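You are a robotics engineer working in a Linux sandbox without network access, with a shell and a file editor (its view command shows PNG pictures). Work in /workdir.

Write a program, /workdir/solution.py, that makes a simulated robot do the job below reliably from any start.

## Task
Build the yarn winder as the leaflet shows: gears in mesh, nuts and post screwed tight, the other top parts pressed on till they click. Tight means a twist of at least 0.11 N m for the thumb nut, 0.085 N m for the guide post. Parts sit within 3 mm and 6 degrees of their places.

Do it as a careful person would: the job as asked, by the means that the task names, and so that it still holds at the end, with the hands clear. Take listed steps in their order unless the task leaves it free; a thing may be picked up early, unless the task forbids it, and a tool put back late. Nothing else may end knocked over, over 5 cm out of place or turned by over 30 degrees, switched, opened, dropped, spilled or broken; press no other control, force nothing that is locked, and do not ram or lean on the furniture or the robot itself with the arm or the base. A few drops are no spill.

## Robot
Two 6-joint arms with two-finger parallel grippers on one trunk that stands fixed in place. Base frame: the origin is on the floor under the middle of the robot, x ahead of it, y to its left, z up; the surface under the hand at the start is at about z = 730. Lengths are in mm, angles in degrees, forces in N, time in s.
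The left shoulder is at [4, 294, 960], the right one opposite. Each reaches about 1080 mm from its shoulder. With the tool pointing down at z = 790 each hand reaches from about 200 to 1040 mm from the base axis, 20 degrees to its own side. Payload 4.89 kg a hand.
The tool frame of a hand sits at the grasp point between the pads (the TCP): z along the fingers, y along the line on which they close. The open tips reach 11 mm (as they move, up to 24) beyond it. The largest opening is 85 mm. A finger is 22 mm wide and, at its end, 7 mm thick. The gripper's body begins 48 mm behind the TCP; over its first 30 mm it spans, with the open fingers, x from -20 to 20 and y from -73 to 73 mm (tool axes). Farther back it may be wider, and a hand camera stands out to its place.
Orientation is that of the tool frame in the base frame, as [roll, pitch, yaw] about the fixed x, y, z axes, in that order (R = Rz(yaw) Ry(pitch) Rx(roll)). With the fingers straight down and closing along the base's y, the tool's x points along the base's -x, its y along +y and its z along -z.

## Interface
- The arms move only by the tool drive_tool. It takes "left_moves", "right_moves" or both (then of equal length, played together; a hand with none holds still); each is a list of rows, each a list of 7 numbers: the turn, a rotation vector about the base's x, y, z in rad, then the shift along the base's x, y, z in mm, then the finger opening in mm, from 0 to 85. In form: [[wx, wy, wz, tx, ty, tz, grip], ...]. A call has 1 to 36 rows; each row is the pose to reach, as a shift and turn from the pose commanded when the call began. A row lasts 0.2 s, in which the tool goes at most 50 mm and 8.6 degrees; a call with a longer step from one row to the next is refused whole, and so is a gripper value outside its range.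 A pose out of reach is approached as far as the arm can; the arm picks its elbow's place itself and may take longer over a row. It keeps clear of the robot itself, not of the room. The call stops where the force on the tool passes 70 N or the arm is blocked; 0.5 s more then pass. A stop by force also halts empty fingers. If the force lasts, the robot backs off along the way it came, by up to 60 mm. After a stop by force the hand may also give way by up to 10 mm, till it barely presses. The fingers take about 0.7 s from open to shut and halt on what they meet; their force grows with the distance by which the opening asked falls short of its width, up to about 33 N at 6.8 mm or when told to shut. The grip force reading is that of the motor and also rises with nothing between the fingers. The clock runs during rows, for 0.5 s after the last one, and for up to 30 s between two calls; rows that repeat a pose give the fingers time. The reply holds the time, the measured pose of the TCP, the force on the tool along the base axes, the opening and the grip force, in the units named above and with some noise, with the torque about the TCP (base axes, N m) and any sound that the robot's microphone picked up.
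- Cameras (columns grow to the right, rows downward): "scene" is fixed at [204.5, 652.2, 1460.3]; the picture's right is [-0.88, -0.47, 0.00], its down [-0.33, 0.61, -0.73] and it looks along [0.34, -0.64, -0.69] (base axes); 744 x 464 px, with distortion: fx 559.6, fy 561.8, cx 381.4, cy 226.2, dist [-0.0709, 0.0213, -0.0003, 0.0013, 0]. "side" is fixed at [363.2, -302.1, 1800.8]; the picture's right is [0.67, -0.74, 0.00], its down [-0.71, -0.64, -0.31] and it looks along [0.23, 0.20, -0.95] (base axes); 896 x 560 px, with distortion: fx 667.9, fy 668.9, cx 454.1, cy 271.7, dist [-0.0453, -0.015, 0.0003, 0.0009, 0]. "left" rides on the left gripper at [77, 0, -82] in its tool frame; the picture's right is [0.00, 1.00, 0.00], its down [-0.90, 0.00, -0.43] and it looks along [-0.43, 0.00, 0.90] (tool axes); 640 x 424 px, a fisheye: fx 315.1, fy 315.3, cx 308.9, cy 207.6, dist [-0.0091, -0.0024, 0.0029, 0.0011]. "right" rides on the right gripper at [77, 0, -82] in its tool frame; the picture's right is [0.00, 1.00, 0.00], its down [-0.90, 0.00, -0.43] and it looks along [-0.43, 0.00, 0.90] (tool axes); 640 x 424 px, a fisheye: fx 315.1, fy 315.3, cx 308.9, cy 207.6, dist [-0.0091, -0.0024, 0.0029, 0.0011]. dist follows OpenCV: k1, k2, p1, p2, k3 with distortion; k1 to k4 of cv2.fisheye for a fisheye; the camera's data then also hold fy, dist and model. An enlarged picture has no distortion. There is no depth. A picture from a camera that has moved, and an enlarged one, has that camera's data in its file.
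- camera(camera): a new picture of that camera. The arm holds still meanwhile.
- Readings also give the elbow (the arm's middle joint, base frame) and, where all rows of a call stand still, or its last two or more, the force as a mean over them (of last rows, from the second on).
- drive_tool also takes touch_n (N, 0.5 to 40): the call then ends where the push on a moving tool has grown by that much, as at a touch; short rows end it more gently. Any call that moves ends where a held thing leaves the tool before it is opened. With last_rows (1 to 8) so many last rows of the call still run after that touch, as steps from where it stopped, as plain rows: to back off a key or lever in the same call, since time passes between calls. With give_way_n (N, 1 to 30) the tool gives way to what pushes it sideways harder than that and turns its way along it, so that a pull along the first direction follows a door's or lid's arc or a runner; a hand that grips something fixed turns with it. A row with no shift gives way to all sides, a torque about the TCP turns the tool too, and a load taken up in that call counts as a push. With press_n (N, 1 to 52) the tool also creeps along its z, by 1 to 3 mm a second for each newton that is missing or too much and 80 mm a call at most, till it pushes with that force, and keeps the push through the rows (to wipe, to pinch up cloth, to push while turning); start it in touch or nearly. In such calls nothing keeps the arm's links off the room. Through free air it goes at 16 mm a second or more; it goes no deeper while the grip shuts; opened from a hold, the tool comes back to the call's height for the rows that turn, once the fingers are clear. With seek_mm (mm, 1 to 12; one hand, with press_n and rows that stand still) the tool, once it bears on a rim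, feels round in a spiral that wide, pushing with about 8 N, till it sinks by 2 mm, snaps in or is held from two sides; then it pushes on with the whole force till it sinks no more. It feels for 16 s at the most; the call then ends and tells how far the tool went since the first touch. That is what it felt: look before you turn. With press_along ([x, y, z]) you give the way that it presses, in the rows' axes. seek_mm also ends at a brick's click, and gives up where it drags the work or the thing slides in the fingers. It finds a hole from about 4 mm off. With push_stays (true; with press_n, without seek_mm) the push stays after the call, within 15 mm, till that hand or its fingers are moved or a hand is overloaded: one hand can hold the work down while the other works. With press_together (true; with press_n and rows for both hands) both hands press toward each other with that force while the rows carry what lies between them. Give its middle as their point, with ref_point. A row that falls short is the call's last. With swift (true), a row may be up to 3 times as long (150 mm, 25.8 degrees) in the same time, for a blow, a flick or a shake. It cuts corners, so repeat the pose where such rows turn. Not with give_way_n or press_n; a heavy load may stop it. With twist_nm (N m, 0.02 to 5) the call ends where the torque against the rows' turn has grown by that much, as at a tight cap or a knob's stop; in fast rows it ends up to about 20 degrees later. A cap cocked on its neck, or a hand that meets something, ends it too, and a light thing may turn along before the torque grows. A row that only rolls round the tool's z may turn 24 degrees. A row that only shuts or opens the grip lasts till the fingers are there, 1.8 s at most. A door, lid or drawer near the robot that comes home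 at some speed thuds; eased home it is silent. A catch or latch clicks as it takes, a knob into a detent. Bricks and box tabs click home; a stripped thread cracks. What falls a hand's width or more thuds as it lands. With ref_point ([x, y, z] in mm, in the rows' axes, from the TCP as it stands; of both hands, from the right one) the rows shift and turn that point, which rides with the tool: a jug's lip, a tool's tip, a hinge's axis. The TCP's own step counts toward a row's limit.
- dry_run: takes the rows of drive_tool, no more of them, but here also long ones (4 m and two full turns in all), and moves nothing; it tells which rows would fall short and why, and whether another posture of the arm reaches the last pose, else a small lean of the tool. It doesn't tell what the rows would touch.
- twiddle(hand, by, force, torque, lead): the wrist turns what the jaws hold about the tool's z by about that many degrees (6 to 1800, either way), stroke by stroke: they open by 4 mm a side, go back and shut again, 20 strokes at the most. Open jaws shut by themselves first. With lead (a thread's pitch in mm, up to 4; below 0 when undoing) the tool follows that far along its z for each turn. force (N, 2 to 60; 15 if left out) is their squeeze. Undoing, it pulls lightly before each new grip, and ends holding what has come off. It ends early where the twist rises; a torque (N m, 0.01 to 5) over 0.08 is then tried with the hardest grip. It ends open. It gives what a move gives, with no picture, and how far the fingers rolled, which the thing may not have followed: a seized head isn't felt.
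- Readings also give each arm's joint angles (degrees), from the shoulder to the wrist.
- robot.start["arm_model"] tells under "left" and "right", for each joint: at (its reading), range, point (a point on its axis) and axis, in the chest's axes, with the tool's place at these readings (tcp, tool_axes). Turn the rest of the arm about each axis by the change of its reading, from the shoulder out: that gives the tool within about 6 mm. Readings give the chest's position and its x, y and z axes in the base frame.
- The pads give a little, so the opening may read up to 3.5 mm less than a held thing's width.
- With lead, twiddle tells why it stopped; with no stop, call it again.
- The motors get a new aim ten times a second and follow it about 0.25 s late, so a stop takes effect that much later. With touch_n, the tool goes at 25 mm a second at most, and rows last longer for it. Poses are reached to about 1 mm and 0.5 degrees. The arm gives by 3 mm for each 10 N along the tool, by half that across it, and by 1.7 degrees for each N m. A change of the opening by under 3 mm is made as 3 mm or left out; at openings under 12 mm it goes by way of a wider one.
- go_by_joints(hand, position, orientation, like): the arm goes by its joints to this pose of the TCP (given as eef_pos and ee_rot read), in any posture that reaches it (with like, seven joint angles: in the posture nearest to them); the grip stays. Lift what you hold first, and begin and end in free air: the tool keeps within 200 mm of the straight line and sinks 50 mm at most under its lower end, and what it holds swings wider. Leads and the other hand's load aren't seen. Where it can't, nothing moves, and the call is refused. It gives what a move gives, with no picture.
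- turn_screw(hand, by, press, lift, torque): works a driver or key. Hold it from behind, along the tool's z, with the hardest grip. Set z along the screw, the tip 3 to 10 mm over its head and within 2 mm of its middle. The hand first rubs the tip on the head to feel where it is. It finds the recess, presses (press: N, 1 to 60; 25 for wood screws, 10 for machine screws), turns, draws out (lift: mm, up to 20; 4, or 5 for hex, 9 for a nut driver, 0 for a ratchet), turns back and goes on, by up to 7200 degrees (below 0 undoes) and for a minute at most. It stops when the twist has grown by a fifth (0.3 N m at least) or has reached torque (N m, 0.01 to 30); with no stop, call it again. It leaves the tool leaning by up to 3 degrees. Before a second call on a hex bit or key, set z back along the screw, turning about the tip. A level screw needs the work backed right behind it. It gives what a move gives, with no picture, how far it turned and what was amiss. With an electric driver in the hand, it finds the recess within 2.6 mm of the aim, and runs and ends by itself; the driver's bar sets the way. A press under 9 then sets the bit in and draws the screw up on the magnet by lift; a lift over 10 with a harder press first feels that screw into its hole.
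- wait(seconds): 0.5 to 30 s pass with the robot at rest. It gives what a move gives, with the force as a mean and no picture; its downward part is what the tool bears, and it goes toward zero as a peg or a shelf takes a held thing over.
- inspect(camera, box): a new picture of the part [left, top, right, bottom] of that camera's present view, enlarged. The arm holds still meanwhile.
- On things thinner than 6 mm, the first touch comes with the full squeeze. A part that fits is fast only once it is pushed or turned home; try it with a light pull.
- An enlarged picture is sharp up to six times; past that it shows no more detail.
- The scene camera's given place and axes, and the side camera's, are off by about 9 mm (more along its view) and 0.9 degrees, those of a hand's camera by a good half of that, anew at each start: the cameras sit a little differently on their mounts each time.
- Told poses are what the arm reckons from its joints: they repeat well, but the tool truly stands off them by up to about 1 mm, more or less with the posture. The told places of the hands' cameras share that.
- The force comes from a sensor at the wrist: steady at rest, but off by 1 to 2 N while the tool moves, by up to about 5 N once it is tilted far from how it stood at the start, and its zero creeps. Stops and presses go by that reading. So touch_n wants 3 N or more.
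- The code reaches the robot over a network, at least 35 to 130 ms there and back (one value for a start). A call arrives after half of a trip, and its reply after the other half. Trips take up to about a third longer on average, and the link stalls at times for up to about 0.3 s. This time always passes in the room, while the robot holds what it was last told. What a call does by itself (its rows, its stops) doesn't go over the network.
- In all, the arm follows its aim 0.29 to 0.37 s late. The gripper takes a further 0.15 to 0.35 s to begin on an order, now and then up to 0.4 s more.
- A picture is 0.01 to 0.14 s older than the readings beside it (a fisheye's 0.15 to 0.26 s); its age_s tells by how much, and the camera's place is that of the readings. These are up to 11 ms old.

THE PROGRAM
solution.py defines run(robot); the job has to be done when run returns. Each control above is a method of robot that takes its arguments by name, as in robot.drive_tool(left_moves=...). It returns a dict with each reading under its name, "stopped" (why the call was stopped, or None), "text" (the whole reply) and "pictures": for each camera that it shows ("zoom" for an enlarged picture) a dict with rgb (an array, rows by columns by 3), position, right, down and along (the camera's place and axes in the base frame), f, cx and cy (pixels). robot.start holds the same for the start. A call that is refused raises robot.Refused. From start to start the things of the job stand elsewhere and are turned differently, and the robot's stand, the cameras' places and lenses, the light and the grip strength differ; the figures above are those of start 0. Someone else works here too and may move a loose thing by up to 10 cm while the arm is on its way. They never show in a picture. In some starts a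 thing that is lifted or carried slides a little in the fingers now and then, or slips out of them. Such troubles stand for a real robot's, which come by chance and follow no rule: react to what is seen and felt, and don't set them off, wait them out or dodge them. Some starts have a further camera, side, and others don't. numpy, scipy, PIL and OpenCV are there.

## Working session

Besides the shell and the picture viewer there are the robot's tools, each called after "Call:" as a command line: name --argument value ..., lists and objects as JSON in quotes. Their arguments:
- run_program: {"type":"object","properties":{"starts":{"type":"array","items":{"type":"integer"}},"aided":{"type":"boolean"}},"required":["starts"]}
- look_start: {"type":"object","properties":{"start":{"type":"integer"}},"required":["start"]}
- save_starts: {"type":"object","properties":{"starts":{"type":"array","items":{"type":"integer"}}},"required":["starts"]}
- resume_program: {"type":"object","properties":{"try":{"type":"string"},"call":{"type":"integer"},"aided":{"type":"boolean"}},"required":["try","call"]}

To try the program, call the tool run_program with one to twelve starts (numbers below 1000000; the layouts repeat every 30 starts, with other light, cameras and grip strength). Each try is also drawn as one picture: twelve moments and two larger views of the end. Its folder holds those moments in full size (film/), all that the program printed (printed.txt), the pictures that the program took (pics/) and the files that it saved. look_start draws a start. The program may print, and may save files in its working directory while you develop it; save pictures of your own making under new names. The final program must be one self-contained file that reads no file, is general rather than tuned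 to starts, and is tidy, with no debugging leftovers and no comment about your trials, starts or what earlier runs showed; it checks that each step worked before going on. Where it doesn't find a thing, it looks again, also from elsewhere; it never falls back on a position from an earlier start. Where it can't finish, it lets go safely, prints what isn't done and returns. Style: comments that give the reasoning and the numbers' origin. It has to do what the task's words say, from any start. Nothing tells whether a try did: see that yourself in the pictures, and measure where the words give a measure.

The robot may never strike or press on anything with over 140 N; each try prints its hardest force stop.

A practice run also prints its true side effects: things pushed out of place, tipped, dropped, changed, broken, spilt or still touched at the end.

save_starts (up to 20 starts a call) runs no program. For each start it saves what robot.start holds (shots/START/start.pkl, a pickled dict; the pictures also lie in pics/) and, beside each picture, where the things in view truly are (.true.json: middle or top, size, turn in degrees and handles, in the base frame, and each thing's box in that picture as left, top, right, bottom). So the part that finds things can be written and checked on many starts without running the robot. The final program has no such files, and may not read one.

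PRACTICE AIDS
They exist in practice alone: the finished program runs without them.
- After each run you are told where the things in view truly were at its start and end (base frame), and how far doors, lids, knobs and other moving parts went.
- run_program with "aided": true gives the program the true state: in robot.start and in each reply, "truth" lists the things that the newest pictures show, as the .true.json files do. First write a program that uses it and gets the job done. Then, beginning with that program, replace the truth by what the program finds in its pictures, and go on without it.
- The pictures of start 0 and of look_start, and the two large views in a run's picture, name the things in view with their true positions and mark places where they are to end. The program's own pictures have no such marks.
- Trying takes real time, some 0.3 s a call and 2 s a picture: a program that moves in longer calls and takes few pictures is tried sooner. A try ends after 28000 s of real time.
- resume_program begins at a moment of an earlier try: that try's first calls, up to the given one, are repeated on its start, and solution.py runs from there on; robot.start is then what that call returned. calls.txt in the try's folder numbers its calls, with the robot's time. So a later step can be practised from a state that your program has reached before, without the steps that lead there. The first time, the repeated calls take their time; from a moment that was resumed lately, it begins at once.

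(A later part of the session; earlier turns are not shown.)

Call:
run_program --starts '[20,50,51,52,53,54,55,56,57,58,59,80]' --aided true

```text
start 20: the program ran to its end; ended at 1418 s after 516 calls; force stops 0; side effects: none; picture: runs/037_start20/film.png
truly, at the start (base frame, mm): gear spacer middle [535.0, -259.0, 735.0], turned 61.0 degrees; gear spacer middle [751.0, -242.0, 735.0], turned -170.0 degrees; gear spacer middle [889.0, -454.0, 735.0], turned -94.0 degrees; large gear middle [657.0, -316.0, 745.0], turned -110.0 degrees; middle gear middle [418.0, -46.0, 741.0], turned -148.0 degrees; small gear middle [792.0, -368.0, 755.0], turned 10.0 degrees; thumb nut middle [799.0, 327.0, 736.0], turned -161.0 degrees; thumb nut middle [812.0, 69.0, 736.0], turned -179.0 degrees; thumb nut middle [817.0, 265.0, 736.0], turned 12.0 degrees; crank handle middle [751.0, 76.0, 741.0], turned 78.0 degrees; yarn platter middle [545.0, 7.0, 738.0], turned 112.0 degrees; winding cone middle [788.0, 190.0, 752.0], turned 162.0 degrees; tension spool middle [815.0, -40.0, 741.0], turned -12.0 degrees; guide post middle [652.0, 220.0, 740.0], turned 73.0 degrees; guide eye middle [722.0, 284.0, 738.0], turned 31.0 degrees
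truly, at the end (base frame, mm): gear spacer middle [670.0, -32.0, 755.0], turned 90.0 degrees; gear spacer middle [670.0, -106.0, 755.0], turned -155.0 degrees; gear spacer middle [670.0, 13.0, 755.0], turned -97.0 degrees; large gear middle [670.0, -105.0, 775.0], turned -90.0 degrees; middle gear middle [670.0, -32.0, 771.0], turned -102.0 degrees; small gear middle [670.0, 13.0, 785.0], turned 31.0 degrees; thumb nut middle [670.0, 13.0, 824.0], turned -160.0 degrees; thumb nut middle [670.0, -32.0, 790.0], turned 138.0 degrees; thumb nut middle [670.0, -105.0, 790.0], turned 13.0 degrees; crank handle middle [670.0, -136.0, 797.0], turned 85.0 degrees; yarn platter middle [670.0, 13.0, 808.0], turned 112.0 degrees; winding cone middle [670.0, 13.0, 850.0], turned -61.0 degrees; tension spool middle [705.0, 102.0, 765.0], turned -17.0 degrees; guide post middle [640.0, 102.0, 791.0], turned -60.0 degrees; guide eye middle [640.0, 102.0, 838.0], turned -89.0 degrees; braiding bobbin middle [605.0, 467.0, 748.0], turned -90.0 degrees
The yarn winder is built.

start 50: the program ran to its end; ended at 1557 s after 553 calls; force stops 0; side effects: none; picture: runs/037_start50/film.png
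truly, at the start (base frame, mm): gear spacer middle [535.0, -259.0, 735.0], turned 61.0 degrees; gear spacer middle [751.0, -242.0, 735.0], turned -170.0 degrees; gear spacer middle [889.0, -454.0, 735.0], turned -94.0 degrees; large gear middle [657.0, -316.0, 745.0], turned -110.0 degrees; middle gear middle [418.0, -46.0, 741.0], turned -148.0 degrees; small gear middle [792.0, -368.0, 755.0], turned 10.0 degrees; thumb nut middle [799.0, 327.0, 736.0], turned -161.0 degrees; thumb nut middle [812.0, 69.0, 736.0], turned -179.0 degrees; thumb nut middle [817.0, 265.0, 736.0], turned 12.0 degrees; crank handle middle [751.0, 76.0, 741.0], turned 78.0 degrees; yarn platter middle [545.0, 7.0, 738.0], turned 112.0 degrees; winding cone middle [788.0, 190.0, 752.0], turned 162.0 degrees; tension spool middle [815.0, -40.0, 741.0], turned -12.0 degrees; guide post middle [652.0, 220.0, 740.0], turned 73.0 degrees; guide eye middle [722.0, 284.0, 738.0], turned 31.0 degrees; braiding bobbin middle [605.0, 467.0, 748.0], turned -90.0 degrees
truly, at the end (base frame, mm): gear spacer middle [670.0, -33.0, 755.0], turned 90.0 degrees; gear spacer middle [670.0, -105.0, 755.0], turned -154.0 degrees; gear spacer middle [670.0, 14.0, 755.0], turned -141.0 degrees; large gear middle [670.0, -105.0, 775.0], turned -88.0 degrees; middle gear middle [670.0, -32.0, 771.0], turned -123.0 degrees; small gear middle [670.0, 13.0, 785.0], turned 0.0 degrees; thumb nut middle [670.0, 13.0, 824.0], turned -164.0 degrees; thumb nut middle [670.0, -32.0, 790.0], turned 153.0 degrees; thumb nut middle [670.0, -105.0, 789.0], turned 12.0 degrees; crank handle middle [671.0, -136.0, 797.0], turned 154.0 degrees; yarn platter middle [670.0, 13.0, 808.0], turned 97.0 degrees; winding cone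 middle [670.0, 13.0, 850.0], turned -60.0 degrees; tension spool middle [705.0, 102.0, 765.0], turned -20.0 degrees; guide post middle [640.0, 102.0, 791.0], turned -59.0 degrees; guide eye middle [640.0, 102.0, 838.0], turned -90.0 degrees; braiding bobbin middle [605.0, 467.0, 748.0], turned -90.0 degrees
SETBACK the crank handle can't be taken where it lies
The yarn winder is built.

start 51: the program ran to its end; ended at 867 s after 420 calls; force stops 0; side effects: none; picture: runs/037_start51/film.png
truly, at the start (base frame, mm): gear spacer middle [717.0, -253.0, 735.0], turned 10.0 degrees; gear spacer middle [810.0, -435.0, 735.0], turned -163.0 degrees; gear spacer middle [665.0, -222.0, 735.0], turned -174.0 degrees; large gear middle [552.0, -165.0, 745.0], turned 4.0 degrees; middle gear middle [704.0, -325.0, 741.0], turned 155.0 degrees; small gear middle [908.0, -398.0, 755.0], turned 173.0 degrees; thumb nut middle [918.0, -87.0, 736.0], turned 76.0 degrees; thumb nut middle [902.0, -7.0, 736.0], turned 115.0 degrees; thumb nut middle [861.0, 214.0, 736.0], turned -172.0 degrees; crank handle middle [789.0, -273.0, 741.0], turned 5.0 degrees; yarn platter middle [634.0, 241.0, 738.0], turned -11.0 degrees; winding cone middle [639.0, 56.0, 752.0], turned 79.0 degrees; tension spool middle [810.0, -204.0, 741.0], turned -7.0 degrees; guide post middle [956.0, 232.0, 740.0], turned 100.0 degrees; guide eye middle [818.0, 145.0, 738.0], turned -105.0 degrees
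truly, at the end (base frame, mm): gear spacer middle [770.0, -33.0, 755.0], turned 10.0 degrees; gear spacer middle [770.0, 13.0, 755.0], turned 162.0 degrees; gear spacer middle [770.0, -105.0, 755.0], turned -173.0 degrees; large gear middle [552.0, -165.0, 745.0], turned 4.0 degrees; middle gear middle [704.0, -325.0, 741.0], turned 155.0 degrees; small gear middle [607.0, -119.0, 755.0], turned 154.0 degrees; thumb nut middle [918.0, -87.0, 736.0], turned 76.0 degrees; thumb nut middle [902.0, -7.0, 736.0], turned 115.0 degrees; thumb nut middle [861.0, 214.0, 736.0], turned -172.0 degrees; crank handle middle [789.0, -273.0, 741.0], turned 5.0 degrees; yarn platter middle [634.0, 241.0, 738.0], turned -11.0 degrees; winding cone middle [639.0, 56.0, 752.0], turned 79.0 degrees; tension spool middle [810.0, -204.0, 741.0], turned -7.0 degrees; guide post middle [956.0, 232.0, 740.0], turned 100.0 degrees; guide eye middle [818.0, 145.0, 738.0], turned -105.0 degrees
SETBACK the hand was stopped on its way: stopped in row 11 (right hand): the held thing left the t
SETBACK the small gear slipped from the fingers
SETBACK the small gear can't be taken where it lies
SETBACK the small gear can't be taken where it lies
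SETBACK the small gear can't be taken where it lies
SETBACK the small gear can't be taken where it lies
SETBACK the small gear can't be taken where it lies
SETBACK no small gear is to be seen
SETBACK the small gear can't be taken where it lies
SETBACK the small gear can't be taken where it lies
SETBACK the small gear can't be taken where it lies
SETBACK the small gear can't be taken where it lies
Stopped because the small gear can't be taken where it lies. Not done: small gear on the t

start 52: the program ran to its end; ended at 1618 s after 624 calls; force stops 0; side effects: none; picture: runs/037_start52/film.png
truly, at the start (base frame, mm): gear spacer middle [904.0, -341.0, 735.0], turned 32.0 degrees; gear spacer middle [639.0, -378.0, 735.0], turned 146.0 degrees; gear spacer middle [821.0, -108.0, 735.0], turned -99.0 degrees; large gear middle [647.0, -233.0, 745.0], turned -22.0 degrees; middle gear middle [673.0, -485.0, 741.0], turned -123.0 degrees; small gear middle [544.0, -164.0, 755.0], turned 173.0 degrees; thumb nut middle [609.0, 235.0, 736.0], turned -79.0 degrees; thumb nut middle [746.0, 182.0, 736.0], turned -112.0 degrees; thumb nut middle [516.0, 378.0, 736.0], turned -53.0 degrees; crank handle middle [585.0, -22.0, 741.0], turned -174.0 degrees; yarn platter middle [831.0, 280.0, 738.0], turned -94.0 degrees; winding cone middle [496.0, 261.0, 752.0], turned 139.0 degrees; tension spool middle [810.0, -18.0, 741.0], turned 2.0 degrees; guide post middle [812.0, 60.0, 740.0], turned -119.0 degrees; guide eye middle [663.0, 184.0, 738.0], turned 5.0 degrees
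truly, at the end (base frame, mm): gear spacer middle [670.0, 14.0, 755.0], turned 64.0 degrees; gear spacer middle [670.0, -33.0, 755.0], turned 177.0 degrees; gear spacer middle [670.0, -105.0, 755.0], turned -95.0 degrees; large gear middle [670.0, -105.0, 775.0], turned -88.0 degrees; middle gear middle [670.0, -32.0, 771.0], turned -84.0 degrees; small gear middle [670.0, 14.0, 785.0], turned -179.0 degrees; thumb nut middle [670.0, -105.0, 789.0], turned -124.0 degrees; thumb nut middle [670.0, -32.0, 789.0], turned -158.0 degrees; thumb nut middle [670.0, 13.0, 824.0], turned -83.0 degrees; crank handle middle [671.0, -136.0, 797.0], turned 144.0 degrees; yarn platter middle [670.0, 14.0, 808.0], turned -124.0 degrees; winding cone middle [670.0, 14.0, 850.0], turned -66.0 degrees; tension spool middle [705.0, 102.0, 765.0], turned 16.0 degrees; guide post middle [640.0, 102.0, 791.0], turned 47.0 degrees; guide eye middle [640.0, 102.0, 838.0], turned 91.0 degrees; braiding bobbin middle [605.0, 467.0, 748.0], turned -90.0 degrees
SETBACK the tension spool doesn't take hold on its pin
The yarn winder is built.

start 53: the program ran to its end; ended at 1593 s after 617 calls; force stops 0; side effects: none; picture: runs/037_start53/film.png
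truly, at the start (base frame, mm): gear spacer middle [688.0, -212.0, 735.0], turned -46.0 degrees; gear spacer middle [522.0, -306.0, 735.0], turned 90.0 degrees; gear spacer middle [675.0, -263.0, 735.0], turned 79.0 degrees; large gear middle [785.0, -253.0, 745.0], turned -29.0 degrees; middle gear middle [604.0, -312.0, 741.0], turned 63.0 degrees; small gear middle [800.0, -390.0, 755.0], turned 83.0 degrees; thumb nut middle [850.0, 158.0, 736.0], turned 115.0 degrees; thumb nut middle [467.0, 89.0, 736.0], turned -151.0 degrees; thumb nut middle [772.0, 156.0, 736.0], turned 146.0 degrees; crank handle middle [729.0, -422.0, 741.0], turned -90.0 degrees; yarn platter middle [576.0, -70.0, 738.0], turned 160.0 degrees; winding cone middle [737.0, 358.0, 752.0], turned 67.0 degrees; tension spool middle [821.0, -82.0, 741.0], turned 92.0 degrees; guide post middle [591.0, 276.0, 740.0], turned 8.0 degrees; guide eye middle [683.0, 242.0, 738.0], turned 143.0 degrees
truly, at the end (base frame, mm): gear spacer middle [720.0, -105.0, 755.0], turned -90.0 degrees; gear spacer middle [720.0, 14.0, 755.0], turned 90.0 degrees; gear spacer middle [720.0, -32.0, 755.0], turned 110.0 degrees; large gear middle [720.0, -105.0, 775.0], turned -89.0 degrees; middle gear middle [720.0, -32.0, 771.0], turned 120.0 degrees; small gear middle [720.0, 13.0, 785.0], turned 90.0 degrees; thumb nut middle [720.0, -105.0, 789.0], turned 116.0 degrees; thumb nut middle [720.0, 14.0, 824.0], turned -151.0 degrees; thumb nut middle [720.0, -32.0, 789.0], turned 177.0 degrees; crank handle middle [720.0, -136.0, 797.0], turned 55.0 degrees; yarn platter middle [720.0, 13.0, 808.0], turned -170.0 degrees; winding cone middle [720.0, 13.0, 850.0], turned -67.0 degrees; tension spool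 middle [755.0, 102.0, 765.0], turned 5.0 degrees; guide post middle [690.0, 102.0, 791.0], turned -59.0 degrees; guide eye middle [690.0, 102.0, 838.0], turned 90.0 degrees; braiding bobbin middle [655.0, 467.0, 748.0], turned -90.0 degrees
SETBACK the tension spool doesn't take hold on its pin
The yarn winder is built.

start 54: the program ran to its end; ended at 516 s after 108 calls; force stops 0; side effects: none; picture: runs/037_start54/film.png
truly, at the start (base frame, mm): gear spacer middle [1035.0, -383.0, 735.0], turned 126.0 degrees; gear spacer middle [890.0, -81.0, 735.0], turned 85.0 degrees; gear spacer middle [968.0, -457.0, 735.0], turned -76.0 degrees; large gear middle [624.0, -412.0, 745.0], turned -155.0 degrees; middle gear middle [770.0, -334.0, 741.0], turned 75.0 degrees; small gear middle [849.0, -437.0, 755.0], turned 68.0 degrees; thumb nut middle [730.0, 229.0, 736.0], turned -50.0 degrees; thumb nut middle [849.0, 84.0, 736.0], turned 166.0 degrees; thumb nut middle [915.0, 36.0, 736.0], turned 172.0 degrees; crank handle middle [891.0, -205.0, 741.0], turned -169.0 degrees; yarn platter middle [757.0, 83.0, 738.0], turned -23.0 degrees; winding cone middle [1035.0, 227.0, 752.0], turned -73.0 degrees; tension spool middle [910.0, -409.0, 741.0], turned 122.0 degrees; guide post middle [606.0, 157.0, 740.0], turned 85.0 degrees; guide eye middle [533.0, 201.0, 738.0], turned 162.0 degrees
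truly, at the end (base frame, mm): gear spacer middle [1035.0, -383.0, 735.0], turned 126.0 degrees; gear spacer middle [770.0, -205.0, 755.0], turned 84.0 degrees; gear spacer middle [968.0, -457.0, 735.0], turned -76.0 degrees; large gear middle [624.0, -412.0, 745.0], turned -155.0 degrees; middle gear middle [770.0, -334.0, 741.0], turned 75.0 degrees; small gear middle [849.0, -437.0, 755.0], turned 68.0 degrees; thumb nut middle [730.0, 229.0, 736.0], turned -50.0 degrees; thumb nut middle [849.0, 84.0, 736.0], turned 166.0 degrees; thumb nut middle [915.0, 36.0, 736.0], turned 172.0 degrees; crank handle middle [891.0, -205.0, 741.0], turned -169.0 degrees; yarn platter middle [757.0, 83.0, 738.0], turned -23.0 degrees; winding cone middle [1035.0, 227.0, 752.0], turned -73.0 degrees; tension spool middle [910.0, -409.0, 741.0], turned 122.0 degrees; guide post middle [606.0, 157.0, 740.0], turned 85.0 degrees; guide eye middle [533.0, 201.0, 738.0], turned 162.0 degrees
SETBACK the spacer can't be taken where it lies
SETBACK the spacer can't be taken where it lies
SETBACK the spacer can't be taken where it lies
SETBACK the spacer can't be taken where it lies
SETBACK the spacer can't be taken where it lies
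SETBACK the spacer can't be taken where it lies
SETBACK the spacer can't be taken where it lies
SETBACK the spacer can't be taken where it lies
SETBACK the spacer can't be taken where it lies
SETBACK the spacer can't be taken where it lies
SETBACK the spacer can't be taken where it lies
SETBACK the spacer can't be taken where it lies
Stopped because the spacer can't be taken where it lies. Not done: spacer on the middle ax

start 55: the program ran to its end; ended at 1548 s after 567 calls; force stops 0; side effects: none; picture: runs/037_start55/film.png
truly, at the start (base frame, mm): gear spacer middle [548.0, -60.0, 735.0], turned 141.0 degrees; gear spacer middle [425.0, -375.0, 735.0], turned 126.0 degrees; gear spacer middle [825.0, -82.0, 735.0], turned -46.0 degrees; large gear middle [796.0, -325.0, 745.0], turned 108.0 degrees; middle gear middle [648.0, -422.0, 741.0], turned 61.0 degrees; small gear middle [566.0, -199.0, 755.0], turned 139.0 degrees; thumb nut middle [634.0, 345.0, 736.0], turned -65.0 degrees; thumb nut middle [581.0, 58.0, 736.0], turned 133.0 degrees; thumb nut middle [828.0, 99.0, 736.0], turned -33.0 degrees; crank handle middle [763.0, 10.0, 741.0], turned 178.0 degrees; yarn platter middle [641.0, 252.0, 738.0], turned -94.0 degrees; winding cone middle [393.0, 225.0, 752.0], turned -73.0 degrees; tension spool middle [821.0, -219.0, 741.0], turned -14.0 degrees; guide post middle [791.0, 299.0, 740.0], turned -88.0 degrees; guide eye middle [797.0, 188.0, 738.0], turned -60.0 degrees; braiding bobbin middle [605.0, 467.0, 748.0], turned -90.0 degrees
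truly, at the end (base frame, mm): gear spacer middle [670.0, -105.0, 755.0], turned 141.0 degrees; gear spacer middle [670.0, 13.0, 755.0], turned 123.0 degrees; gear spacer middle [670.0, -32.0, 755.0], turned -1.0 degrees; large gear middle [670.0, -105.0, 775.0], turned -91.0 degrees; middle gear middle [670.0, -32.0, 771.0], turned 80.0 degrees; small gear middle [670.0, 14.0, 785.0], turned 151.0 degrees; thumb nut middle [670.0, 13.0, 824.0], turned -64.0 degrees; thumb nut middle [670.0, -32.0, 790.0], turned 43.0 degrees; thumb nut middle [670.0, -105.0, 790.0], turned -93.0 degrees; crank handle middle [669.0, -136.0, 797.0], turned -20.0 degrees; yarn platter middle [670.0, 14.0, 808.0], turned -108.0 degrees; winding cone middle [670.0, 14.0, 850.0], turned -56.0 degrees; tension spool middle [705.0, 102.0, 765.0], turned -76.0 degrees; guide post middle [640.0, 102.0, 791.0], turned 17.0 degrees; guide eye middle [640.0, 102.0, 838.0], turned -90.0 degrees; braiding bobbin middle [605.0, 467.0, 748.0], turned -90.0 degrees
SETBACK the hand was stopped on its way: stopped in row 4 (right hand): the held thing left the to
SETBACK the thumb nut slipped from the fingers
SETBACK the hand was stopped on its way: stopped in row 17 (right hand): the held thing left the t
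SETBACK the thumb nut slipped from the fingers
SETBACK the hand was stopped on its way: stopped in row 8 (right hand): the held thing left the to
SETBACK the crank handle slipped from the fingers
The yarn winder is built.

start 56: the program ran to its end; ended at 1518 s after 601 calls; force stops 0; side effects: none; picture: runs/037_start56/film.png
truly, at the start (base frame, mm): gear spacer middle [848.0, -75.0, 735.0], turned -114.0 degrees; gear spacer middle [800.0, -84.0, 735.0], turned -32.0 degrees; gear spacer middle [841.0, -316.0, 735.0], turned 29.0 degrees; large gear middle [726.0, -318.0, 745.0], turned -80.0 degrees; middle gear middle [464.0, -209.0, 741.0], turned -51.0 degrees; small gear middle [580.0, -403.0, 755.0], turned 131.0 degrees; thumb nut middle [642.0, 37.0, 736.0], turned 58.0 degrees; thumb nut middle [853.0, 13.0, 736.0], turned -131.0 degrees; thumb nut middle [995.0, 162.0, 736.0], turned 132.0 degrees; crank handle middle [633.0, -158.0, 741.0], turned -93.0 degrees; yarn platter middle [787.0, 191.0, 738.0], turned 49.0 degrees; winding cone middle [664.0, 286.0, 752.0], turned 116.0 degrees; tension spool middle [753.0, -501.0, 741.0], turned 89.0 degrees; guide post middle [656.0, 184.0, 740.0], turned -147.0 degrees; guide eye middle [464.0, -132.0, 738.0], turned -119.0 degrees
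truly, at the end (base frame, mm): gear spacer middle [720.0, -132.0, 755.0], turned -12.0 degrees; gear spacer middle [720.0, -205.0, 755.0], turned -35.0 degrees; gear spacer middle [720.0, -86.0, 755.0], turned 25.0 degrees; large gear middle [720.0, -205.0, 775.0], turned -89.0 degrees; middle gear middle [720.0, -132.0, 771.0], turned -20.0 degrees; small gear middle [720.0, -87.0, 785.0], turned 150.0 degrees; thumb nut middle [720.0, -132.0, 789.0], turned 148.0 degrees; thumb nut middle [720.0, -205.0, 789.0], turned -101.0 degrees; thumb nut middle [720.0, -87.0, 824.0], turned 142.0 degrees; crank handle middle [720.0, -236.0, 797.0], turned 35.0 degrees; yarn platter middle [720.0, -87.0, 808.0], turned 36.0 degrees; winding cone middle [720.0, -87.0, 850.0], turned -16.0 degrees; tension spool middle [755.0, 2.0, 765.0], turned -107.0 degrees; guide post middle [690.0, 2.0, 791.0], turned 14.0 degrees; guide eye middle [690.0, 2.0, 838.0], turned 90.0 degrees; braiding bobbin middle [655.0, 367.0, 748.0], turned -90.0 degrees
SETBACK the spacer isn't what the jaws shut on
SETBACK the tension spool doesn't take hold on its pin
The yarn winder is built.

start 57: the program ran to its end; ended at 1436 s after 536 calls; force stops 0; side effects: none; picture: runs/037_start57/film.png
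truly, at the start (base frame, mm): gear spacer middle [558.0, -2.0, 735.0], turned 130.0 degrees; gear spacer middle [589.0, -446.0, 735.0], turned 169.0 degrees; gear spacer middle [856.0, -463.0, 735.0], turned 49.0 degrees; large gear middle [440.0, -351.0, 745.0], turned 4.0 degrees; middle gear middle [758.0, -532.0, 741.0], turned 94.0 degrees; small gear middle [800.0, -336.0, 755.0], turned -11.0 degrees; thumb nut middle [748.0, -45.0, 736.0], turned -171.0 degrees; thumb nut middle [755.0, 50.0, 736.0], turned 25.0 degrees; thumb nut middle [582.0, 74.0, 736.0], turned -93.0 degrees; crank handle middle [590.0, -249.0, 741.0], turned -109.0 degrees; yarn platter middle [670.0, 258.0, 738.0], turned -179.0 degrees; winding cone middle [852.0, 366.0, 752.0], turned -120.0 degrees; tension spool middle [559.0, -179.0, 741.0], turned -9.0 degrees; guide post middle [654.0, 162.0, 740.0], turned -55.0 degrees; guide eye middle [434.0, 50.0, 738.0], turned -178.0 degrees; braiding bobbin middle [605.0, 417.0, 748.0], turned -90.0 degrees
truly, at the end (base frame, mm): gear spacer middle [670.0, -155.0, 755.0], turned 130.0 degrees; gear spacer middle [670.0, -36.0, 755.0], turned -145.0 degrees; gear spacer middle [670.0, -82.0, 755.0], turned 47.0 degrees; large gear middle [670.0, -155.0, 775.0], turned -89.0 degrees; middle gear middle [670.0, -83.0, 771.0], turned 119.0 degrees; small gear middle [670.0, -36.0, 785.0], turned 32.0 degrees; thumb nut middle [670.0, -82.0, 789.0], turned -112.0 degrees; thumb nut middle [670.0, -155.0, 789.0], turned 85.0 degrees; thumb nut middle [670.0, -37.0, 824.0], turned -106.0 degrees; crank handle middle [670.0, -186.0, 797.0], turned 26.0 degrees; yarn platter middle [670.0, -36.0, 808.0], turned 135.0 degrees; winding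 cone middle [670.0, -36.0, 850.0], turned -14.0 degrees; tension spool middle [705.0, 52.0, 765.0], turned -13.0 degrees; guide post middle [640.0, 52.0, 791.0], turned 61.0 degrees; guide eye middle [640.0, 52.0, 838.0], turned -90.0 degrees; braiding bobbin middle [605.0, 417.0, 748.0], turned -90.0 degrees
SETBACK the spacer isn't what the jaws shut on
The yarn winder is built.

start 58: the program ran to its end; ended at 780 s after 409 calls; force stops 0; side effects: none; picture: runs/037_start58/film.png
truly, at the start (base frame, mm): gear spacer middle [701.0, -334.0, 735.0], turned -179.0 degrees; gear spacer middle [515.0, -427.0, 735.0], turned -123.0 degrees; gear spacer middle [763.0, -414.0, 735.0], turned -65.0 degrees; large gear middle [454.0, -135.0, 745.0], turned 137.0 degrees; middle gear middle [869.0, -292.0, 741.0], turned -92.0 degrees; small gear middle [442.0, -330.0, 755.0], turned -64.0 degrees; thumb nut middle [746.0, 77.0, 736.0], turned 108.0 degrees; thumb nut middle [480.0, 296.0, 736.0], turned -106.0 degrees; thumb nut middle [865.0, 253.0, 736.0], turned -115.0 degrees; crank handle middle [747.0, -144.0, 741.0], turned -66.0 degrees; yarn platter middle [469.0, 72.0, 738.0], turned 12.0 degrees; winding cone middle [759.0, 255.0, 752.0], turned 80.0 degrees; tension spool middle [739.0, -38.0, 741.0], turned -75.0 degrees; guide post middle [663.0, 322.0, 740.0], turned -153.0 degrees; guide eye middle [717.0, 136.0, 738.0], turned 70.0 degrees; yarn winder leaflet middle [916.0, -5.0, 863.0], turned -90.0 degrees
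truly, at the end (base frame, mm): gear spacer middle [620.0, -105.0, 755.0], turned -164.0 degrees; gear spacer middle [620.0, -32.0, 755.0], turned -64.0 degrees; gear spacer middle [620.0, 13.0, 755.0], turned -49.0 degrees; large gear middle [454.0, -135.0, 745.0], turned 137.0 degrees; middle gear middle [795.0, -113.0, 753.0], turned -82.0 degrees; small gear middle [620.0, 14.0, 785.0], turned -30.0 degrees; thumb nut middle [746.0, 77.0, 736.0], turned 108.0 degrees; thumb nut middle [480.0, 296.0, 736.0], turned -106.0 degrees; thumb nut middle [865.0, 253.0, 736.0], turned -115.0 degrees; crank handle middle [773.0, -130.0, 741.0], turned 22.0 degrees; yarn platter middle [469.0, 72.0, 738.0], turned 12.0 degrees; winding cone middle [759.0, 255.0, 752.0], turned 80.0 degrees; tension spool middle [739.0, -38.0, 741.0], turned -75.0 degrees; guide post middle [663.0, 322.0, 740.0], turned -153.0 degrees; guide eye middle [717.0, 136.0, 738.0], turned 70.0 degrees; braiding bobbin middle [555.0, 467.0, 748.0], turned -90.0 degrees
SETBACK the hand was stopped on its way: stopped in row 10 (right hand): the held thing left the t
SETBACK the middle gear slipped from the fingers
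SETBACK no middle gear is to be seen
SETBACK no middle gear is to be seen
SETBACK no middle gear is to be seen
SETBACK the middle gear isn't where it was
SETBACK the middle gear isn't where it was
SETBACK the middle gear isn't where it was
SETBACK the middle gear isn't where it was
SETBACK the middle gear isn't where it was
SETBACK the middle gear isn't where it was
SETBACK the middle gear isn't where it was
Stopped because the middle gear isn't where it was. Not done: middle gear on the middle ax

start 59: the program ran to its end; ended at 1512 s after 568 calls; force stops 0; side effects: none; picture: runs/037_start59/film.png
truly, at the start (base frame, mm): gear spacer middle [569.0, -153.0, 735.0], turned -89.0 degrees; gear spacer middle [889.0, -162.0, 735.0], turned -69.0 degrees; gear spacer middle [857.0, -283.0, 735.0], turned 161.0 degrees; large gear middle [836.0, -481.0, 745.0], turned -114.0 degrees; middle gear middle [724.0, -279.0, 741.0], turned 15.0 degrees; small gear middle [691.0, -381.0, 755.0], turned -9.0 degrees; thumb nut middle [693.0, -17.0, 736.0], turned 66.0 degrees; thumb nut middle [855.0, 239.0, 736.0], turned -135.0 degrees; thumb nut middle [895.0, 423.0, 736.0], turned -96.0 degrees; crank handle middle [797.0, -328.0, 741.0], turned 102.0 degrees; yarn platter middle [582.0, 4.0, 738.0], turned -78.0 degrees; winding cone middle [779.0, 161.0, 752.0], turned -169.0 degrees; tension spool middle [772.0, -196.0, 741.0], turned -54.0 degrees; guide post middle [886.0, -50.0, 740.0], turned -64.0 degrees; guide eye middle [747.0, 292.0, 738.0], turned 174.0 degrees
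truly, at the end (base frame, mm): gear spacer middle [770.0, -32.0, 755.0], turned -60.0 degrees; gear spacer middle [770.0, -105.0, 755.0], turned -69.0 degrees; gear spacer middle [770.0, 13.0, 755.0], turned 157.0 degrees; large gear middle [770.0, -105.0, 775.0], turned -90.0 degrees; middle gear middle [770.0, -32.0, 771.0], turned 58.0 degrees; small gear middle [770.0, 13.0, 785.0], turned 1.0 degrees; thumb nut middle [770.0, -32.0, 789.0], turned 126.0 degrees; thumb nut middle [770.0, -105.0, 789.0], turned 165.0 degrees; thumb nut middle [770.0, 14.0, 824.0], turned -83.0 degrees; crank handle middle [770.0, -136.0, 797.0], turned 52.0 degrees; yarn platter middle [770.0, 13.0, 808.0], turned -79.0 degrees; winding cone middle [770.0, 14.0, 850.0], turned 68.0 degrees; tension spool middle [805.0, 102.0, 765.0], turned -132.0 degrees; guide post middle [740.0, 102.0, 791.0], turned -49.0 degrees; guide eye middle [740.0, 102.0, 838.0], turned 89.0 degrees
The yarn winder is built.

start 80: the program ran to its end; ended at 1813 s after 680 calls; force stops 0; side effects: none; picture: runs/037_start80/film.png
truly, at the start (base frame, mm): gear spacer middle [535.0, -259.0, 735.0], turned 61.0 degrees; gear spacer middle [751.0, -242.0, 735.0], turned -170.0 degrees; gear spacer middle [889.0, -454.0, 735.0], turned -94.0 degrees; large gear middle [657.0, -316.0, 745.0], turned -110.0 degrees; middle gear middle [418.0, -46.0, 741.0], turned -148.0 degrees; small gear middle [792.0, -368.0, 755.0], turned 10.0 degrees; thumb nut middle [799.0, 327.0, 736.0], turned -161.0 degrees; thumb nut middle [812.0, 69.0, 736.0], turned -179.0 degrees; thumb nut middle [817.0, 265.0, 736.0], turned 12.0 degrees; crank handle middle [751.0, 76.0, 741.0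], turned 78.0 degrees; yarn platter middle [545.0, 7.0, 738.0], turned 112.0 degrees; winding cone middle [788.0, 190.0, 752.0], turned 162.0 degrees; tension spool middle [815.0, -40.0, 741.0], turned -12.0 degrees; guide post middle [652.0, 220.0, 740.0], turned 73.0 degrees; guide eye middle [722.0, 284.0, 738.0], turned 31.0 degrees
truly, at the end (base frame, mm): gear spacer middle [670.0, -32.0, 755.0], turned 90.0 degrees; gear spacer middle [670.0, -105.0, 755.0], turned -156.0 degrees; gear spacer middle [670.0, 13.0, 755.0], turned -143.0 degrees; large gear middle [670.0, -105.0, 775.0], turned -91.0 degrees; middle gear middle [670.0, -32.0, 771.0], turned -122.0 degrees; small gear middle [670.0, 13.0, 785.0], turned 33.0 degrees; thumb nut middle [670.0, 13.0, 824.0], turned -150.0 degrees; thumb nut middle [670.0, -32.0, 789.0], turned 151.0 degrees; thumb nut middle [670.0, -105.0, 789.0], turned 12.0 degrees; crank handle middle [670.0, -136.0, 797.0], turned 125.0 degrees; yarn platter middle [670.0, 13.0, 808.0], turned 114.0 degrees; winding cone middle [670.0, 13.0, 850.0], turned -59.0 degrees; tension spool middle [705.0, 102.0, 765.0], turned -19.0 degrees; guide post middle [640.0, 102.0, 791.0], turned -58.0 degrees; guide eye middle [640.0, 102.0, 838.0], turned -91.0 degrees; braiding bobbin middle [605.0, 467.0, 748.0], turned -90.0 degrees
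SETBACK the large gear isn't where it was
SETBACK the thumb nut slipped from the fingers
SETBACK the thumb nut isn't on its pin
The yarn winder is built.
```

```bash
cd /workdir; cut -c1-260 runs/037_start54/log.txt | head -70; echo ------; cut -c1-260 runs/037_start51/log.txt | sed -n '/tall axle call/,$p' | head -90
```

```text
cal left [-4.6  2.2 -5.7] [ 770.2 -147.   750.1] -0.08 0.23 22
cal right [-2.7  0.3  0.2] [ 770.  -147.   749.3] 0.01 0.2 25
stock [526.0, 398.0] [] [('thumb nut', [729.0, 228.0, 737.0], True), ('thumb nut', [849.0, 83.0, 737.0], True), ('thumb nut', [916.0, 36.0, 737.0], True), ('guide post', [606.0, 154.0, 740.0], False), ('platter', [756.0, 82.0, 738.0], True), ('spacer', [890.0,
== checkpoint survey call 47 cpu 15
plan mount right (0, 0, 0, False, False) 36 [ 770. -206.  749.]
locate spacer right [889.3 -81.8 734.3] 0.65 T:[0.7 0.8 0.7] tilt 0/0 yaw 85.0/0
grip 22.1 22 33.7 [ 0.4 -0.9 -0.3] [0.0, 0.3, 0.5]
   same 0.87 slid 0.51 [-1.3 -0.1  1.8] 0.03
   same 0.87 slid 0.34 [-2.4 -0.2  6. ] 0.09
hold spacer 0.87 [ 0.09 -0.01  0.08] [-0.  0.  0.] 22.1 T:[0.8 0.2 0.6] tilt 0/0 yaw 84.0/-0 dbg 1
   same 0.84 slid 0.49 [-1.4 -0.1  1.8] 0.03
   same 0.84 slid 0.31 [-2.2 -0.2  6.1] 0.09
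hold spacer 0.84 [-0.  0.  0.] [-0.   0.1 -0. ] 22.1 T:[0.8 0.7 0.5] tilt 0/0 yaw 84.0/-0 dbg 2
put on spacer on the right axle right [-0.29  0.1  31.11] stopped in row 7 (right hand): the force on the tool changed by as much as was asked; the commanded pose now lies on the row's line, as far along as the tool got [-0.2, 0.1, -0.7]
put on spacer on the right axle right [-1.04  0.03  0.01] stopped in row 2 (right hand): it sank and bears again, or is held from two sides; the commanded pose is now the measured one [0.9, 0.8, 0.5]
== checkpoint put call 60 cpu 16
seen spacer on the right axle [-0.02 -0.16 -1.76] -0.0 0.55 T:[-0.   0.8  2.4] tilt 0/0 yaw 84.0/0
== checkpoint spacer on the right axle call 63 cpu 16
SETBACK the spacer can't be taken where it lies
looked for spacer [] [[770.0, -206.0, 754.0], [968.0, -458.0, 735.0], [1035.0, -383.0, 735.0]]
SETBACK the spacer can't be taken where it lies
looked for spacer [] [[770.0, -206.0, 754.0], [968.0, -458.0, 735.0], [1035.0, -384.0, 735.0]]
SETBACK the spacer can't be taken where it lies
looked for spacer [] [[770.0, -206.0, 754.0], [968.0, -458.0, 735.0], [1036.0, -382.0, 735.0]]
SETBACK the spacer can't be taken where it lies
looked for spacer [] [[770.0, -206.0, 754.0], [968.0, -458.0, 735.0], [1035.0, -383.0, 735.0]]
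SETBACK the spacer can't be taken where it lies
looked for spacer [] [[770.0, -206.0, 754.0], [968.0, -458.0, 735.0], [1034.0, -383.0, 735.0]]
SETBACK the spacer can't be taken where it lies
looked for spacer [] [[770.0, -206.0, 754.0], [968.0, -458.0, 735.0], [1034.0, -383.0, 735.0]]
SETBACK the spacer can't be taken where it lies
looked for spacer [] [[770.0, -206.0, 754.0], [968.0, -458.0, 735.0], [1035.0, -384.0, 735.0]]
SETBACK the spacer can't be taken where it lies
looked for spacer [] [[770.0, -206.0, 754.0], [968.0, -458.0, 735.0], [1035.0, -384.0, 735.0]]
SETBACK the spacer can't be taken where it lies
looked for spacer [] [[770.0, -206.0, 754.0], [968.0, -458.0, 735.0], [1035.0, -383.0, 735.0]]
SETBACK the spacer can't be taken where it lies
looked for spacer [] [[770.0, -206.0, 754.0], [968.0, -458.0, 735.0], [1034.0, -384.0, 735.0]]
SETBACK the spacer can't be taken where it lies
looked for spacer [] [[770.0, -206.0, 754.0], [968.0, -458.0, 735.0], [1034.0, -383.0, 735.0]]
SETBACK the spacer can't be taken where it lies
Stopped because the spacer can't be taken where it lies. Not done: spacer on the middle axle, spacer on the tall axle, small gear on the tall axle, middle gear on the middle axle, large gear on the right axle, thumb nut on the middle axle, thumb nut on the rig
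------
== checkpoint spacer on the tall axle call 107 cpu 22
locate small gear right [ 907.9 -398.6  754.8] 0.61 T:[0.1 0.6 0.2] tilt 0/0 yaw 173.0/-7
plan shift right (45, 14, 0, False, False) 38 [ 565. -327.  730.]
locate small gear right [ 907.9 -398.7  754.8] 0.57 T:[0.1 0.7 0.2] tilt 0/0 yaw 173.0/-7
grip 24.0 24 23.2 [ 0.1  0.4 -0.9] [0.1, 0.2, -0.2]
   same 0.57 slid 0.57 [ 0.1 -0.4  0. ] 0.0
   same 0.57 slid 0.39 [-3.7 -0.1  5.1] 0.09
hold small gear 0.57 [ 0.12 -0.36  0.02] [-0.1 -0.1  0.3] 24.0 T:[0.1 1.1 0.1] tilt 0/0 yaw 173.0/-7 dbg 12
   same 0.57 slid 0.58 [-0.1 -0.3  0.1] 0.0
   same 0.57 slid 0.37 [-4.  -0.5  5.1] 0.1
hold small gear 0.57 [-0.05 -0.26  0.06] [-0.1  0.   0.2] 24.0 T:[0.7 0.8 0.1] tilt 0/0 yaw 173.0/-7 dbg 13
set down [ 0.  -0.4  0. ] True [0.1, -0.5, -0.4]
locate small gear right [ 564.7 -327.2  754.8] 0.61 T:[0.3 0.2 0.2] tilt 0/0 yaw 174.0/-6
plan mount right (30, 0, 0, False, False) 38 [770.  13. 760.]
locate small gear right [ 564.7 -327.4  754.8] 0.57 T:[0.3 0.4 0.2] tilt 0/0 yaw 174.0/-7
grip 22.9 24 27.8 [ 0.2 -0.3 -0.1] [0.1, -0.3, 0.4]
   same 0.58 slid 0.58 [ 0.4 -0.2  0.1] 0.0
   same 0.58 slid 0.44 [-3.6 -0.1  6.1] 0.11
hold small gear 0.58 [ 0.39 -0.19  0.13] [ 0.   0.5 -0.4] 22.9 T:[0.4 1.  0.4] tilt 0/0 yaw 174.0/-6 dbg 14
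   [ 136 heard thud ]
   [ 136 stopped stopped in row 11 (right hand): the held thing left the tool; the commanded pose is now the measured one [379.6, 399.8, 1080.3] [736.9, -42.5, 895.8] ]
SETBACK the hand was stopped on its way: stopped in row 11 (right hand): the held thing left the tool; the commanded pose is now the measured one
SETBACK the small gear slipped from the fingers
perched small gear 15 8 0.09 [-108.5  -45.3   96.1] T:[-54.5 -26.3 -90.9] tilt 0/105 yaw 154.0/-24
looked for small gear ['large gear'] [[605.0, -122.0, 754.0]]
locate small gear right [ 606.9 -120.   754.8] 0.63 T:[0.1 1.  0.2] tilt 0/0 yaw 154.0/4
SETBACK the small gear can't be taken where it lies
looked for small gear ['large gear'] [[606.0, -118.0, 754.0]]
locate small gear right [ 607.3 -119.6  754.8] 0.57 T:[-0.3  0.6  0.2] tilt 0/0 yaw 154.0/4
SETBACK the small gear can't be taken where it lies
looked for small gear ['large gear'] [[610.0, -118.0, 754.0]]
locate small gear right [ 607.2 -119.6  754.9] 0.54 T:[-0.2  0.6  0.1] tilt 0/0 yaw 154.0/4
SETBACK the small gear can't be taken where it lies
looked for small gear ['large gear'] [[602.0, -107.0, 746.0]]
locate small gear right [ 607.4 -119.6  754.8] 0.6 T:[-0.4  0.6  0.2] tilt 0/0 yaw 154.0/4
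SETBACK the small gear can't be taken where it lies
looked for small gear ['large gear'] [[610.0, -121.0, 754.0]]
locate small gear right [ 607.3 -119.5  754.8] 0.52 T:[-0.3  0.5  0.2] tilt 0/0 yaw 154.0/4
SETBACK the small gear can't be taken where it lies
perched small gear 16 8 0.02 [-119.9   17.3  125. ] T:[ -42.6  -89.3 -119.3] tilt 0/107 yaw 154.0/40
looked for small gear ['small gear', 'large gear'] []
perched small gear 17 8 0.05 [-103.5  -62.1  106.9] T:[ -59.5   -9.5 -101.7] tilt 0/101 yaw 154.0/-11
looked for small gear ['small gear', 'large gear'] []
SETBACK no small gear is to be seen
perched small gear 18 8 0.02 [-101.    20.1  108.3] T:[ -62.1  -91.7 -103.1] tilt 0/102 yaw 154.0/52
looked for small gear ['large gear'] [[606.0, -119.0, 754.0]]
locate small gear right [ 606.9 -120.2  754.8] 0.61 T:[0.1 1.2 0.2] tilt 0/0 yaw 154.0/4
SETBACK the small gear can't be taken where it lies
looked for small gear ['large gear'] [[610.0, -119.0, 754.0]]
locate small gear right [ 607.1 -119.9  754.8] 0.62 T:[-0.1  0.9  0.2] tilt 0/0 yaw 154.0/4
SETBACK the small gear can't be taken where it lies
looked for small gear ['large gear'] [[605.0, -124.0, 746.0]]
locate small gear right [ 607.3 -119.8  754.8] 0.61 T:[-0.3  0.8  0.2] tilt 0/0 yaw 154.0/4
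SETBACK the small gear can't be taken where it lies
looked for small gear ['large gear'] [[603.0, -119.0, 754.0]]
locate small gear right [ 607.1 -119.4  754.8] 0.6 T:[-0.1  0.4  0.2] tilt 0/0 yaw 154.0/4
SETBACK the small gear can't be taken where it lies
Stopped because the small gear can't be taken where it lies. Not done: small gear on the tall axle, middle gear on the middle axle, large gear on the right axle, thumb nut on the middle axle, thumb nut on the right axle, platter on the tall axle, thumb nut on 
```

```bash
cd /workdir; cat dev/src/70_plan.py; sed -n 258,282p dev/src/80_build.py
```

```text
# ---------------------------------------------------------------------------------------------
# Planning: where the hand takes a part, where it sets it down, and the way between
# ---------------------------------------------------------------------------------------------
PAD = 11.0          # half the width of a finger
SKIM = 1.6          # the fingertips stay this far over the table, whose height is known to 1 mm
BACK = 50.0         # the hand draws back this far from a part that it has set down
HOVER = 65.0        # the hand looks at a part from this far short of it
CHANCE = np.random.default_rng(0)

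Way = collections.namedtuple("Way", "about pitch shift endwise deep", defaults=(0, False, False))


class Grasp:
    """A hold on a part. The hand is turned `about` the part's axis, pitched off that axis and
    shifted along its own x; `endwise` puts the pads on the two ends of a lying part, and `deep`
    takes an upright one at its foot."""

    def __init__(self, kind, pose, way, slack, table):
        standing, self.way = not kind.lies(pose), way
        if standing:
            frame, (self.width, height) = pose, kind.grip
            if pose.axis[2] < 0:
                frame, height = flipped(kind, pose), 2
            elif way.deep:
                height = 2.5
            if kind not in (LARGE, EYE):
                # Turns count from the base's edges, so that some hold runs right along them.
                frame = frame @ Pose([0, 0, 0], turn(Z, -heading(frame.R[:, 0])))
        elif way.endwise:
            frame, self.width, height = pose @ Pose(kind.shape.middle, turn(X, 90)), kind.height, 0
        else:
            # The part's roll about its own axis is of no account.
            frame = Pose(pose.p, turn(Z, heading(pose.axis)) @ turn(Y, angle_between(pose.axis, Z)))
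            height = kind.side
        R = frame.R @ turn(Z, way.about) @ turn(Y, way.pitch) @ DOWN
        tip = frame @ (height * Z) + way.shift * R[:, 0]
        sine, cosine = abs(np.sin(np.radians(way.pitch))), abs(np.cos(np.radians(way.pitch)))
        if not standing and not way.endwise:
            crossing = height + way.shift / (R[:, 0] @ pose.axis)
            self.width = 2 * kind.shape.radius_at(crossing + np.linspace(-PAD, PAD, 23) / sine).max()
        self.opening = min(self.width + slack, 85)
        # How much lower than their middle the slanting fingertips (7 mm thick) end.
        dip = PAD * abs(R[2, 0]) + (self.opening / 2 + 7) * abs(R[2, 1])
        if standing:
            # A slanting pad meets a low part with its lower corner.
            inward = min(1.0, abs(way.pitch) / 50) * PAD * R[:, 0] * np.sign(R[2, 0])
            tip, self.sound = tip + inward * [1, 1, 0] + dip * Z, True
        else:
            # As deep as the table allows, or 8 mm past the axis; the pads must reach past it.
            rise = (tip - frame.p - (tip - frame.p) @ frame.axis * frame.axis)[2]
            depth = min((tip[2] - table - SKIM - dip) / -R[2, 2], 8 + rise / -R[2, 2] + 11 * cosine)
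            tip = tip + depth * R[:, 2]
            self.sound = depth * sine - rise + PAD * cosine > 2.5 and self.width > 15
        self.tool = Pose(tip - fingertip(self.width) * R[:, 2], R)
        self.hold = self.tool.inv() @ pose

    @property
    def hover(self):
        return self.tool + -HOVER * self.tool.axis


class Planner:
    """Collision checks for one arm, with the parts in `apart` taken off the table."""

    def __init__(self, bench, arm, *apart):
        self.bench, self.arm, self.table = bench, arm, arm.table
        # The idle arm is parked by the time that this one comes near.
        self.blocks, self.known = np.array(bench.obstacles(*apart) + robot_body(arm.side)), {}

    def gap(self, tool, opening, load=None):
        """Room left round the hand, its load and the arm; below 0 if the pose can't be had."""
        arm = posture(self.arm.side, tool)
        if arm is None:
            return -np.inf
        hand = placed(tool, hand_balls(round(opening)))
        forearm = arm[1][-10:-1]
        # By dry_run the arm stops where the hand comes within 20 mm of its own forearm.
        folded = (cdist(hand[:, :3], forearm[:, :3]) - hand[:, 3:] - forearm[:, 3]).min() < 25
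        if folded or (hand[:, 2] - hand[:, 3]).min() < self.table + SKIM - 0.7:
            return -np.inf
        if load is not None:
            hand = np.vstack([hand, placed(tool, load)])
        links = min(clearance(arm[1], self.blocks), (arm[1][:, 2] - arm[1][:, 3]).min() - self.table)
        return min(clearance(hand, self.blocks), links - 5)

    def cost(self, poses, opening):
        """What speaks against working in these poses: little room, a wound-up wrist, a long reach."""
        room = np.inf
        for pose in poses:
            room = min(room, self.gap(pose, opening))
            if room < 1.5:          # poses are reached to about 1 mm
                return np.inf
        roll = posture(self.arm.side, poses[0])[0]
        reach = np.linalg.norm((poses[0].p - SHOULDER * [1, self.arm.side, 1])[:2])
        return 12 / min(room, 20) + (roll / 140) ** 4 + abs(roll) / 500 + (reach / 900) ** 4

    def grasps(self, kind, pose, ways):
        """The feasible ones of these ways as (cost, grasp), the best first."""
        found, lowest = [], (pose @ kind.surface)[:, 2].min()
        for way in ways:
            # 7 mm beside each pad forgive a rough measurement; in a tight place less must do.
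            for slack, penalty in ((14, 0), (8, 1.5), (5, 4)):
                grasp = Grasp(kind, pose, way, slack, lowest if lowest > self.table + 5 else self.table)
                halfway = grasp.tool + -20 * grasp.tool.axis
                cost = self.cost([grasp.tool, halfway, grasp.hover], grasp.opening) if grasp.sound else np.inf
                if cost < np.inf:
                    found.append((cost + penalty + 8 * abs(grasp.tool.R[2, 1]) + abs(way.shift) / 8, grasp))
                    break
        return sorted(found, key=lambda item: item[0])

    def setting_down(self, grasp, pose):
        """The cost of leaving a part, held so, on the table in this pose."""
        tool = pose @ grasp.hold.inv()
        # Fingertips that reach lower than the part touch first, and it drops the last few mm.
        hand = placed(tool, hand_balls(round(grasp.opening)))
        tool = tool + np.clip(self.table + SKIM - (hand[:, 2] - hand[:, 3]).min(), 1, 7) * Z
        clear = tool + -BACK * tool.axis
        turning = tool.askew(grasp.tool) / 10
        return self.cost([tool, tool + 25 * Z, clear, clear + 60 * Z], grasp.opening) + turning

    def detours(self, start, goal):
        """Corners of the plain ways: the straight one, then ever higher and wider ones."""
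        yield [goal]
        shoulder, top = SHOULDER * [1, self.arm.side, 1], max(start.p[2], goal.p[2])
        for rise, back in sorted(itertools.product((0, 15, 35, 60, 100, 150, 220), (0, 70, 160, 280)), key=sum):
            lifted = [Pose([*pose.p[:2], top + rise], pose.R) for pose in (start, goal)]
            drawn = [pose + back * unit((shoulder - pose.p) * [1, 1, 0]) for pose in lifted]
            # At arm's length the hand can only rise as it draws back.
            lifted = [pose if posture(self.arm.side, pose) else None for pose in lifted]
            yield [pose for pose in (lifted[0], *(drawn if back else ()), lifted[1], goal) if pose]

    def explore(self, start, goal, free):
        """Corners of a way out of a nook, or None: trees of random steps grow from both ends till they meet."""
        def nearest(tree, pose):
            return min(tree, key=lambda way: way[-1].apart(pose) + 80 * way[-1].askew(pose))

        straight, trees = glide(self.arm.side, start, goal, 20, 10), ([[start]], [[goal]])
        for own, other in [trees, trees[::-1]] * 250:
            aim = straight[CHANCE.integers(len(straight))]
            aim = aim.turned(spin(CHANCE.normal(0, 0.25, 3))) + CHANCE.normal(80 * Z, 110)
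            way = nearest(own, aim)
            way = way + glide(self.arm.side, way[-1], aim, 50, 20)[:1]
            if free(way[-2:]):
                own.append(way)
                rest = nearest(other, way[-1])
                if free([way[-1], rest[-1]]):
                    return (way + rest[::-1] if own is trees[0] else rest + way[::-1])[1:]
        return None

    def route(self, start, goal, opening, load=None):
        """Corners of the lowest free way to the goal; None if there is none.

        A low way keeps a part's fall short if it slips."""
        def free(corners):
            poses = [pose for a, b in zip(corners, corners[1:]) for pose in glide(self.arm.side, a, b, 12, 6)]
            poses = [pose for first in range(7) for pose in poses[first::7]]        # a coarse pass first
            return all(self.gap(pose, opening, load) >= min(
                room, *(gap + growth * np.linalg.norm(pose.p - p) for gap, p in ends)) for pose in poses)

        # 12 mm of room allow for cut corners; near the ends there needn't be more than they have.
        ends = [(max(self.gap(pose, opening, load), -3) - 1, pose.p) for pose in (start, goal)]
        for room, growth in ((12, 0.15), (8, 0.05), (4, 0.02)):
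            plain = (corners for corners in self.detours(start, goal) if free([start] + corners))
            corners = next(plain, None) or self.explore(start, goal, free)
            if corners:
                return corners
        return None

    def free_places(self, near):
        """Bare places on the table in front of the base, the roomy ones near that point first."""
        base, low = self.bench.base, self.bench.limits[0]
        places = [base @ [x, y, -BASE_THICK] for x in np.arange(-125, low[0] + 90, -40) for y in range(-280, 400, 40)]
        rated = []
        for place in places:
            place[2] = self.table
            room = clearance(np.r_[place + 10 * Z, 0][None], self.blocks)
            if room > 55:           # half the longest part, and 10 mm
                rated.append((np.linalg.norm(place - near) - 4 * min(room, 95), place))
        return [place for _, place in sorted(rated, key=lambda item: item[0])]


def ways_to_hold(thing, purpose):
    """Lists of ways to "mount", "stand", "lay" or just "shift" a part, the plain ones first."""
    kind = thing.kind
    if not thing.lying:
        # No finger may come down on the crank pin or on the eye's ring.
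        turns = [about for about in range(0, 360, 15) if kind not in (LARGE, EYE)
                 or abs(wrap(about - 90 * (kind is EYE), 180)) <= 45]
        if purpose != "shift":
            return [[Way(about, 58 if purpose == "lay" else 0) for about in turns]]
        # The usual hold takes only a nut's top 6 mm, too little where its height is unsure.
        return [[Way(*way, deep=kind is NUT) for way in itertools.product(turns, (0, 14, -14, 26, -26, 38), shifts)]
                for shifts in ([0], [-5, 5])]
    if purpose == "stand":
        # The hand leans 32 degrees to the part's top end and ends 58 degrees the other way, camera
        # uppermost: that shares the quarter turn so that neither camera nor body meets the table.
        return [[Way(180, 58)]]

    def ways(rolls, shifts, endwise=False):
        return [Way(about + roll, sign * pitch, sign * shift, endwise) for about, sign in ((180, 1), (0, -1))
                for roll in rolls for pitch in (90, 76, 104, 62, 118, 50, 130) for shift in shifts]

    ends = kind.side - np.array([3, kind.height - 5])
    return [ways([0], [0]), ways([11, -11, 20, -20], [0]) + ways([0, 11, -11], [*ends, *-ends])
            + (ways([0, 8, -8], [0, -5, 5], True) if kind.height < 83 else [])]


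    def plan_move(self, thing, purpose, useful):
        """(cost, arm, grasp, pose) to set a part down where `useful` says that it can go on from."""
        def unturned(grasp, place):
            tipped = thing.pose.turned(turn(grasp.tool.R[:, 1], -90 if purpose == "lay" else 0))
            return Pose(place) if purpose == "stand" else settled(thing.kind, tipped, place)

        ends = [thing.pose]
        if purpose == "stand" and thing.kind.even and not thing.tried:
            ends.append(flipped(thing.kind, thing.pose))
        for ways in ways_to_hold(thing, purpose):
            options = []
            for arm, pose in itertools.product(self.arms, ends):
                planner = self.planner(arm, thing)
                options += [(cost + 3 * (grasp.tool.axis[2] + 1) + self.effort(arm, grasp.hover), planner, grasp)
                            for cost, grasp in planner.grasps(thing.kind, pose, ways)]
            for cost, planner, grasp in sorted(options, key=lambda item: item[0])[:6]:
                for place in planner.free_places((thing.middle + self.bench.base.p) / 2)[:12]:
                    targets = [unturned(grasp, place).turned(turn(Z, yaw), place) for yaw in range(0, 360, 20)]
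                    rated = [(planner.setting_down(grasp, target), target) for target in targets]
                    for more, target in sorted(rated, key=lambda item: item[0])[:8]:
                        if more < 6 and useful(target):
                            return cost + more, planner.arm, grasp, target
        return None

    def plan(self, thing, step):
```

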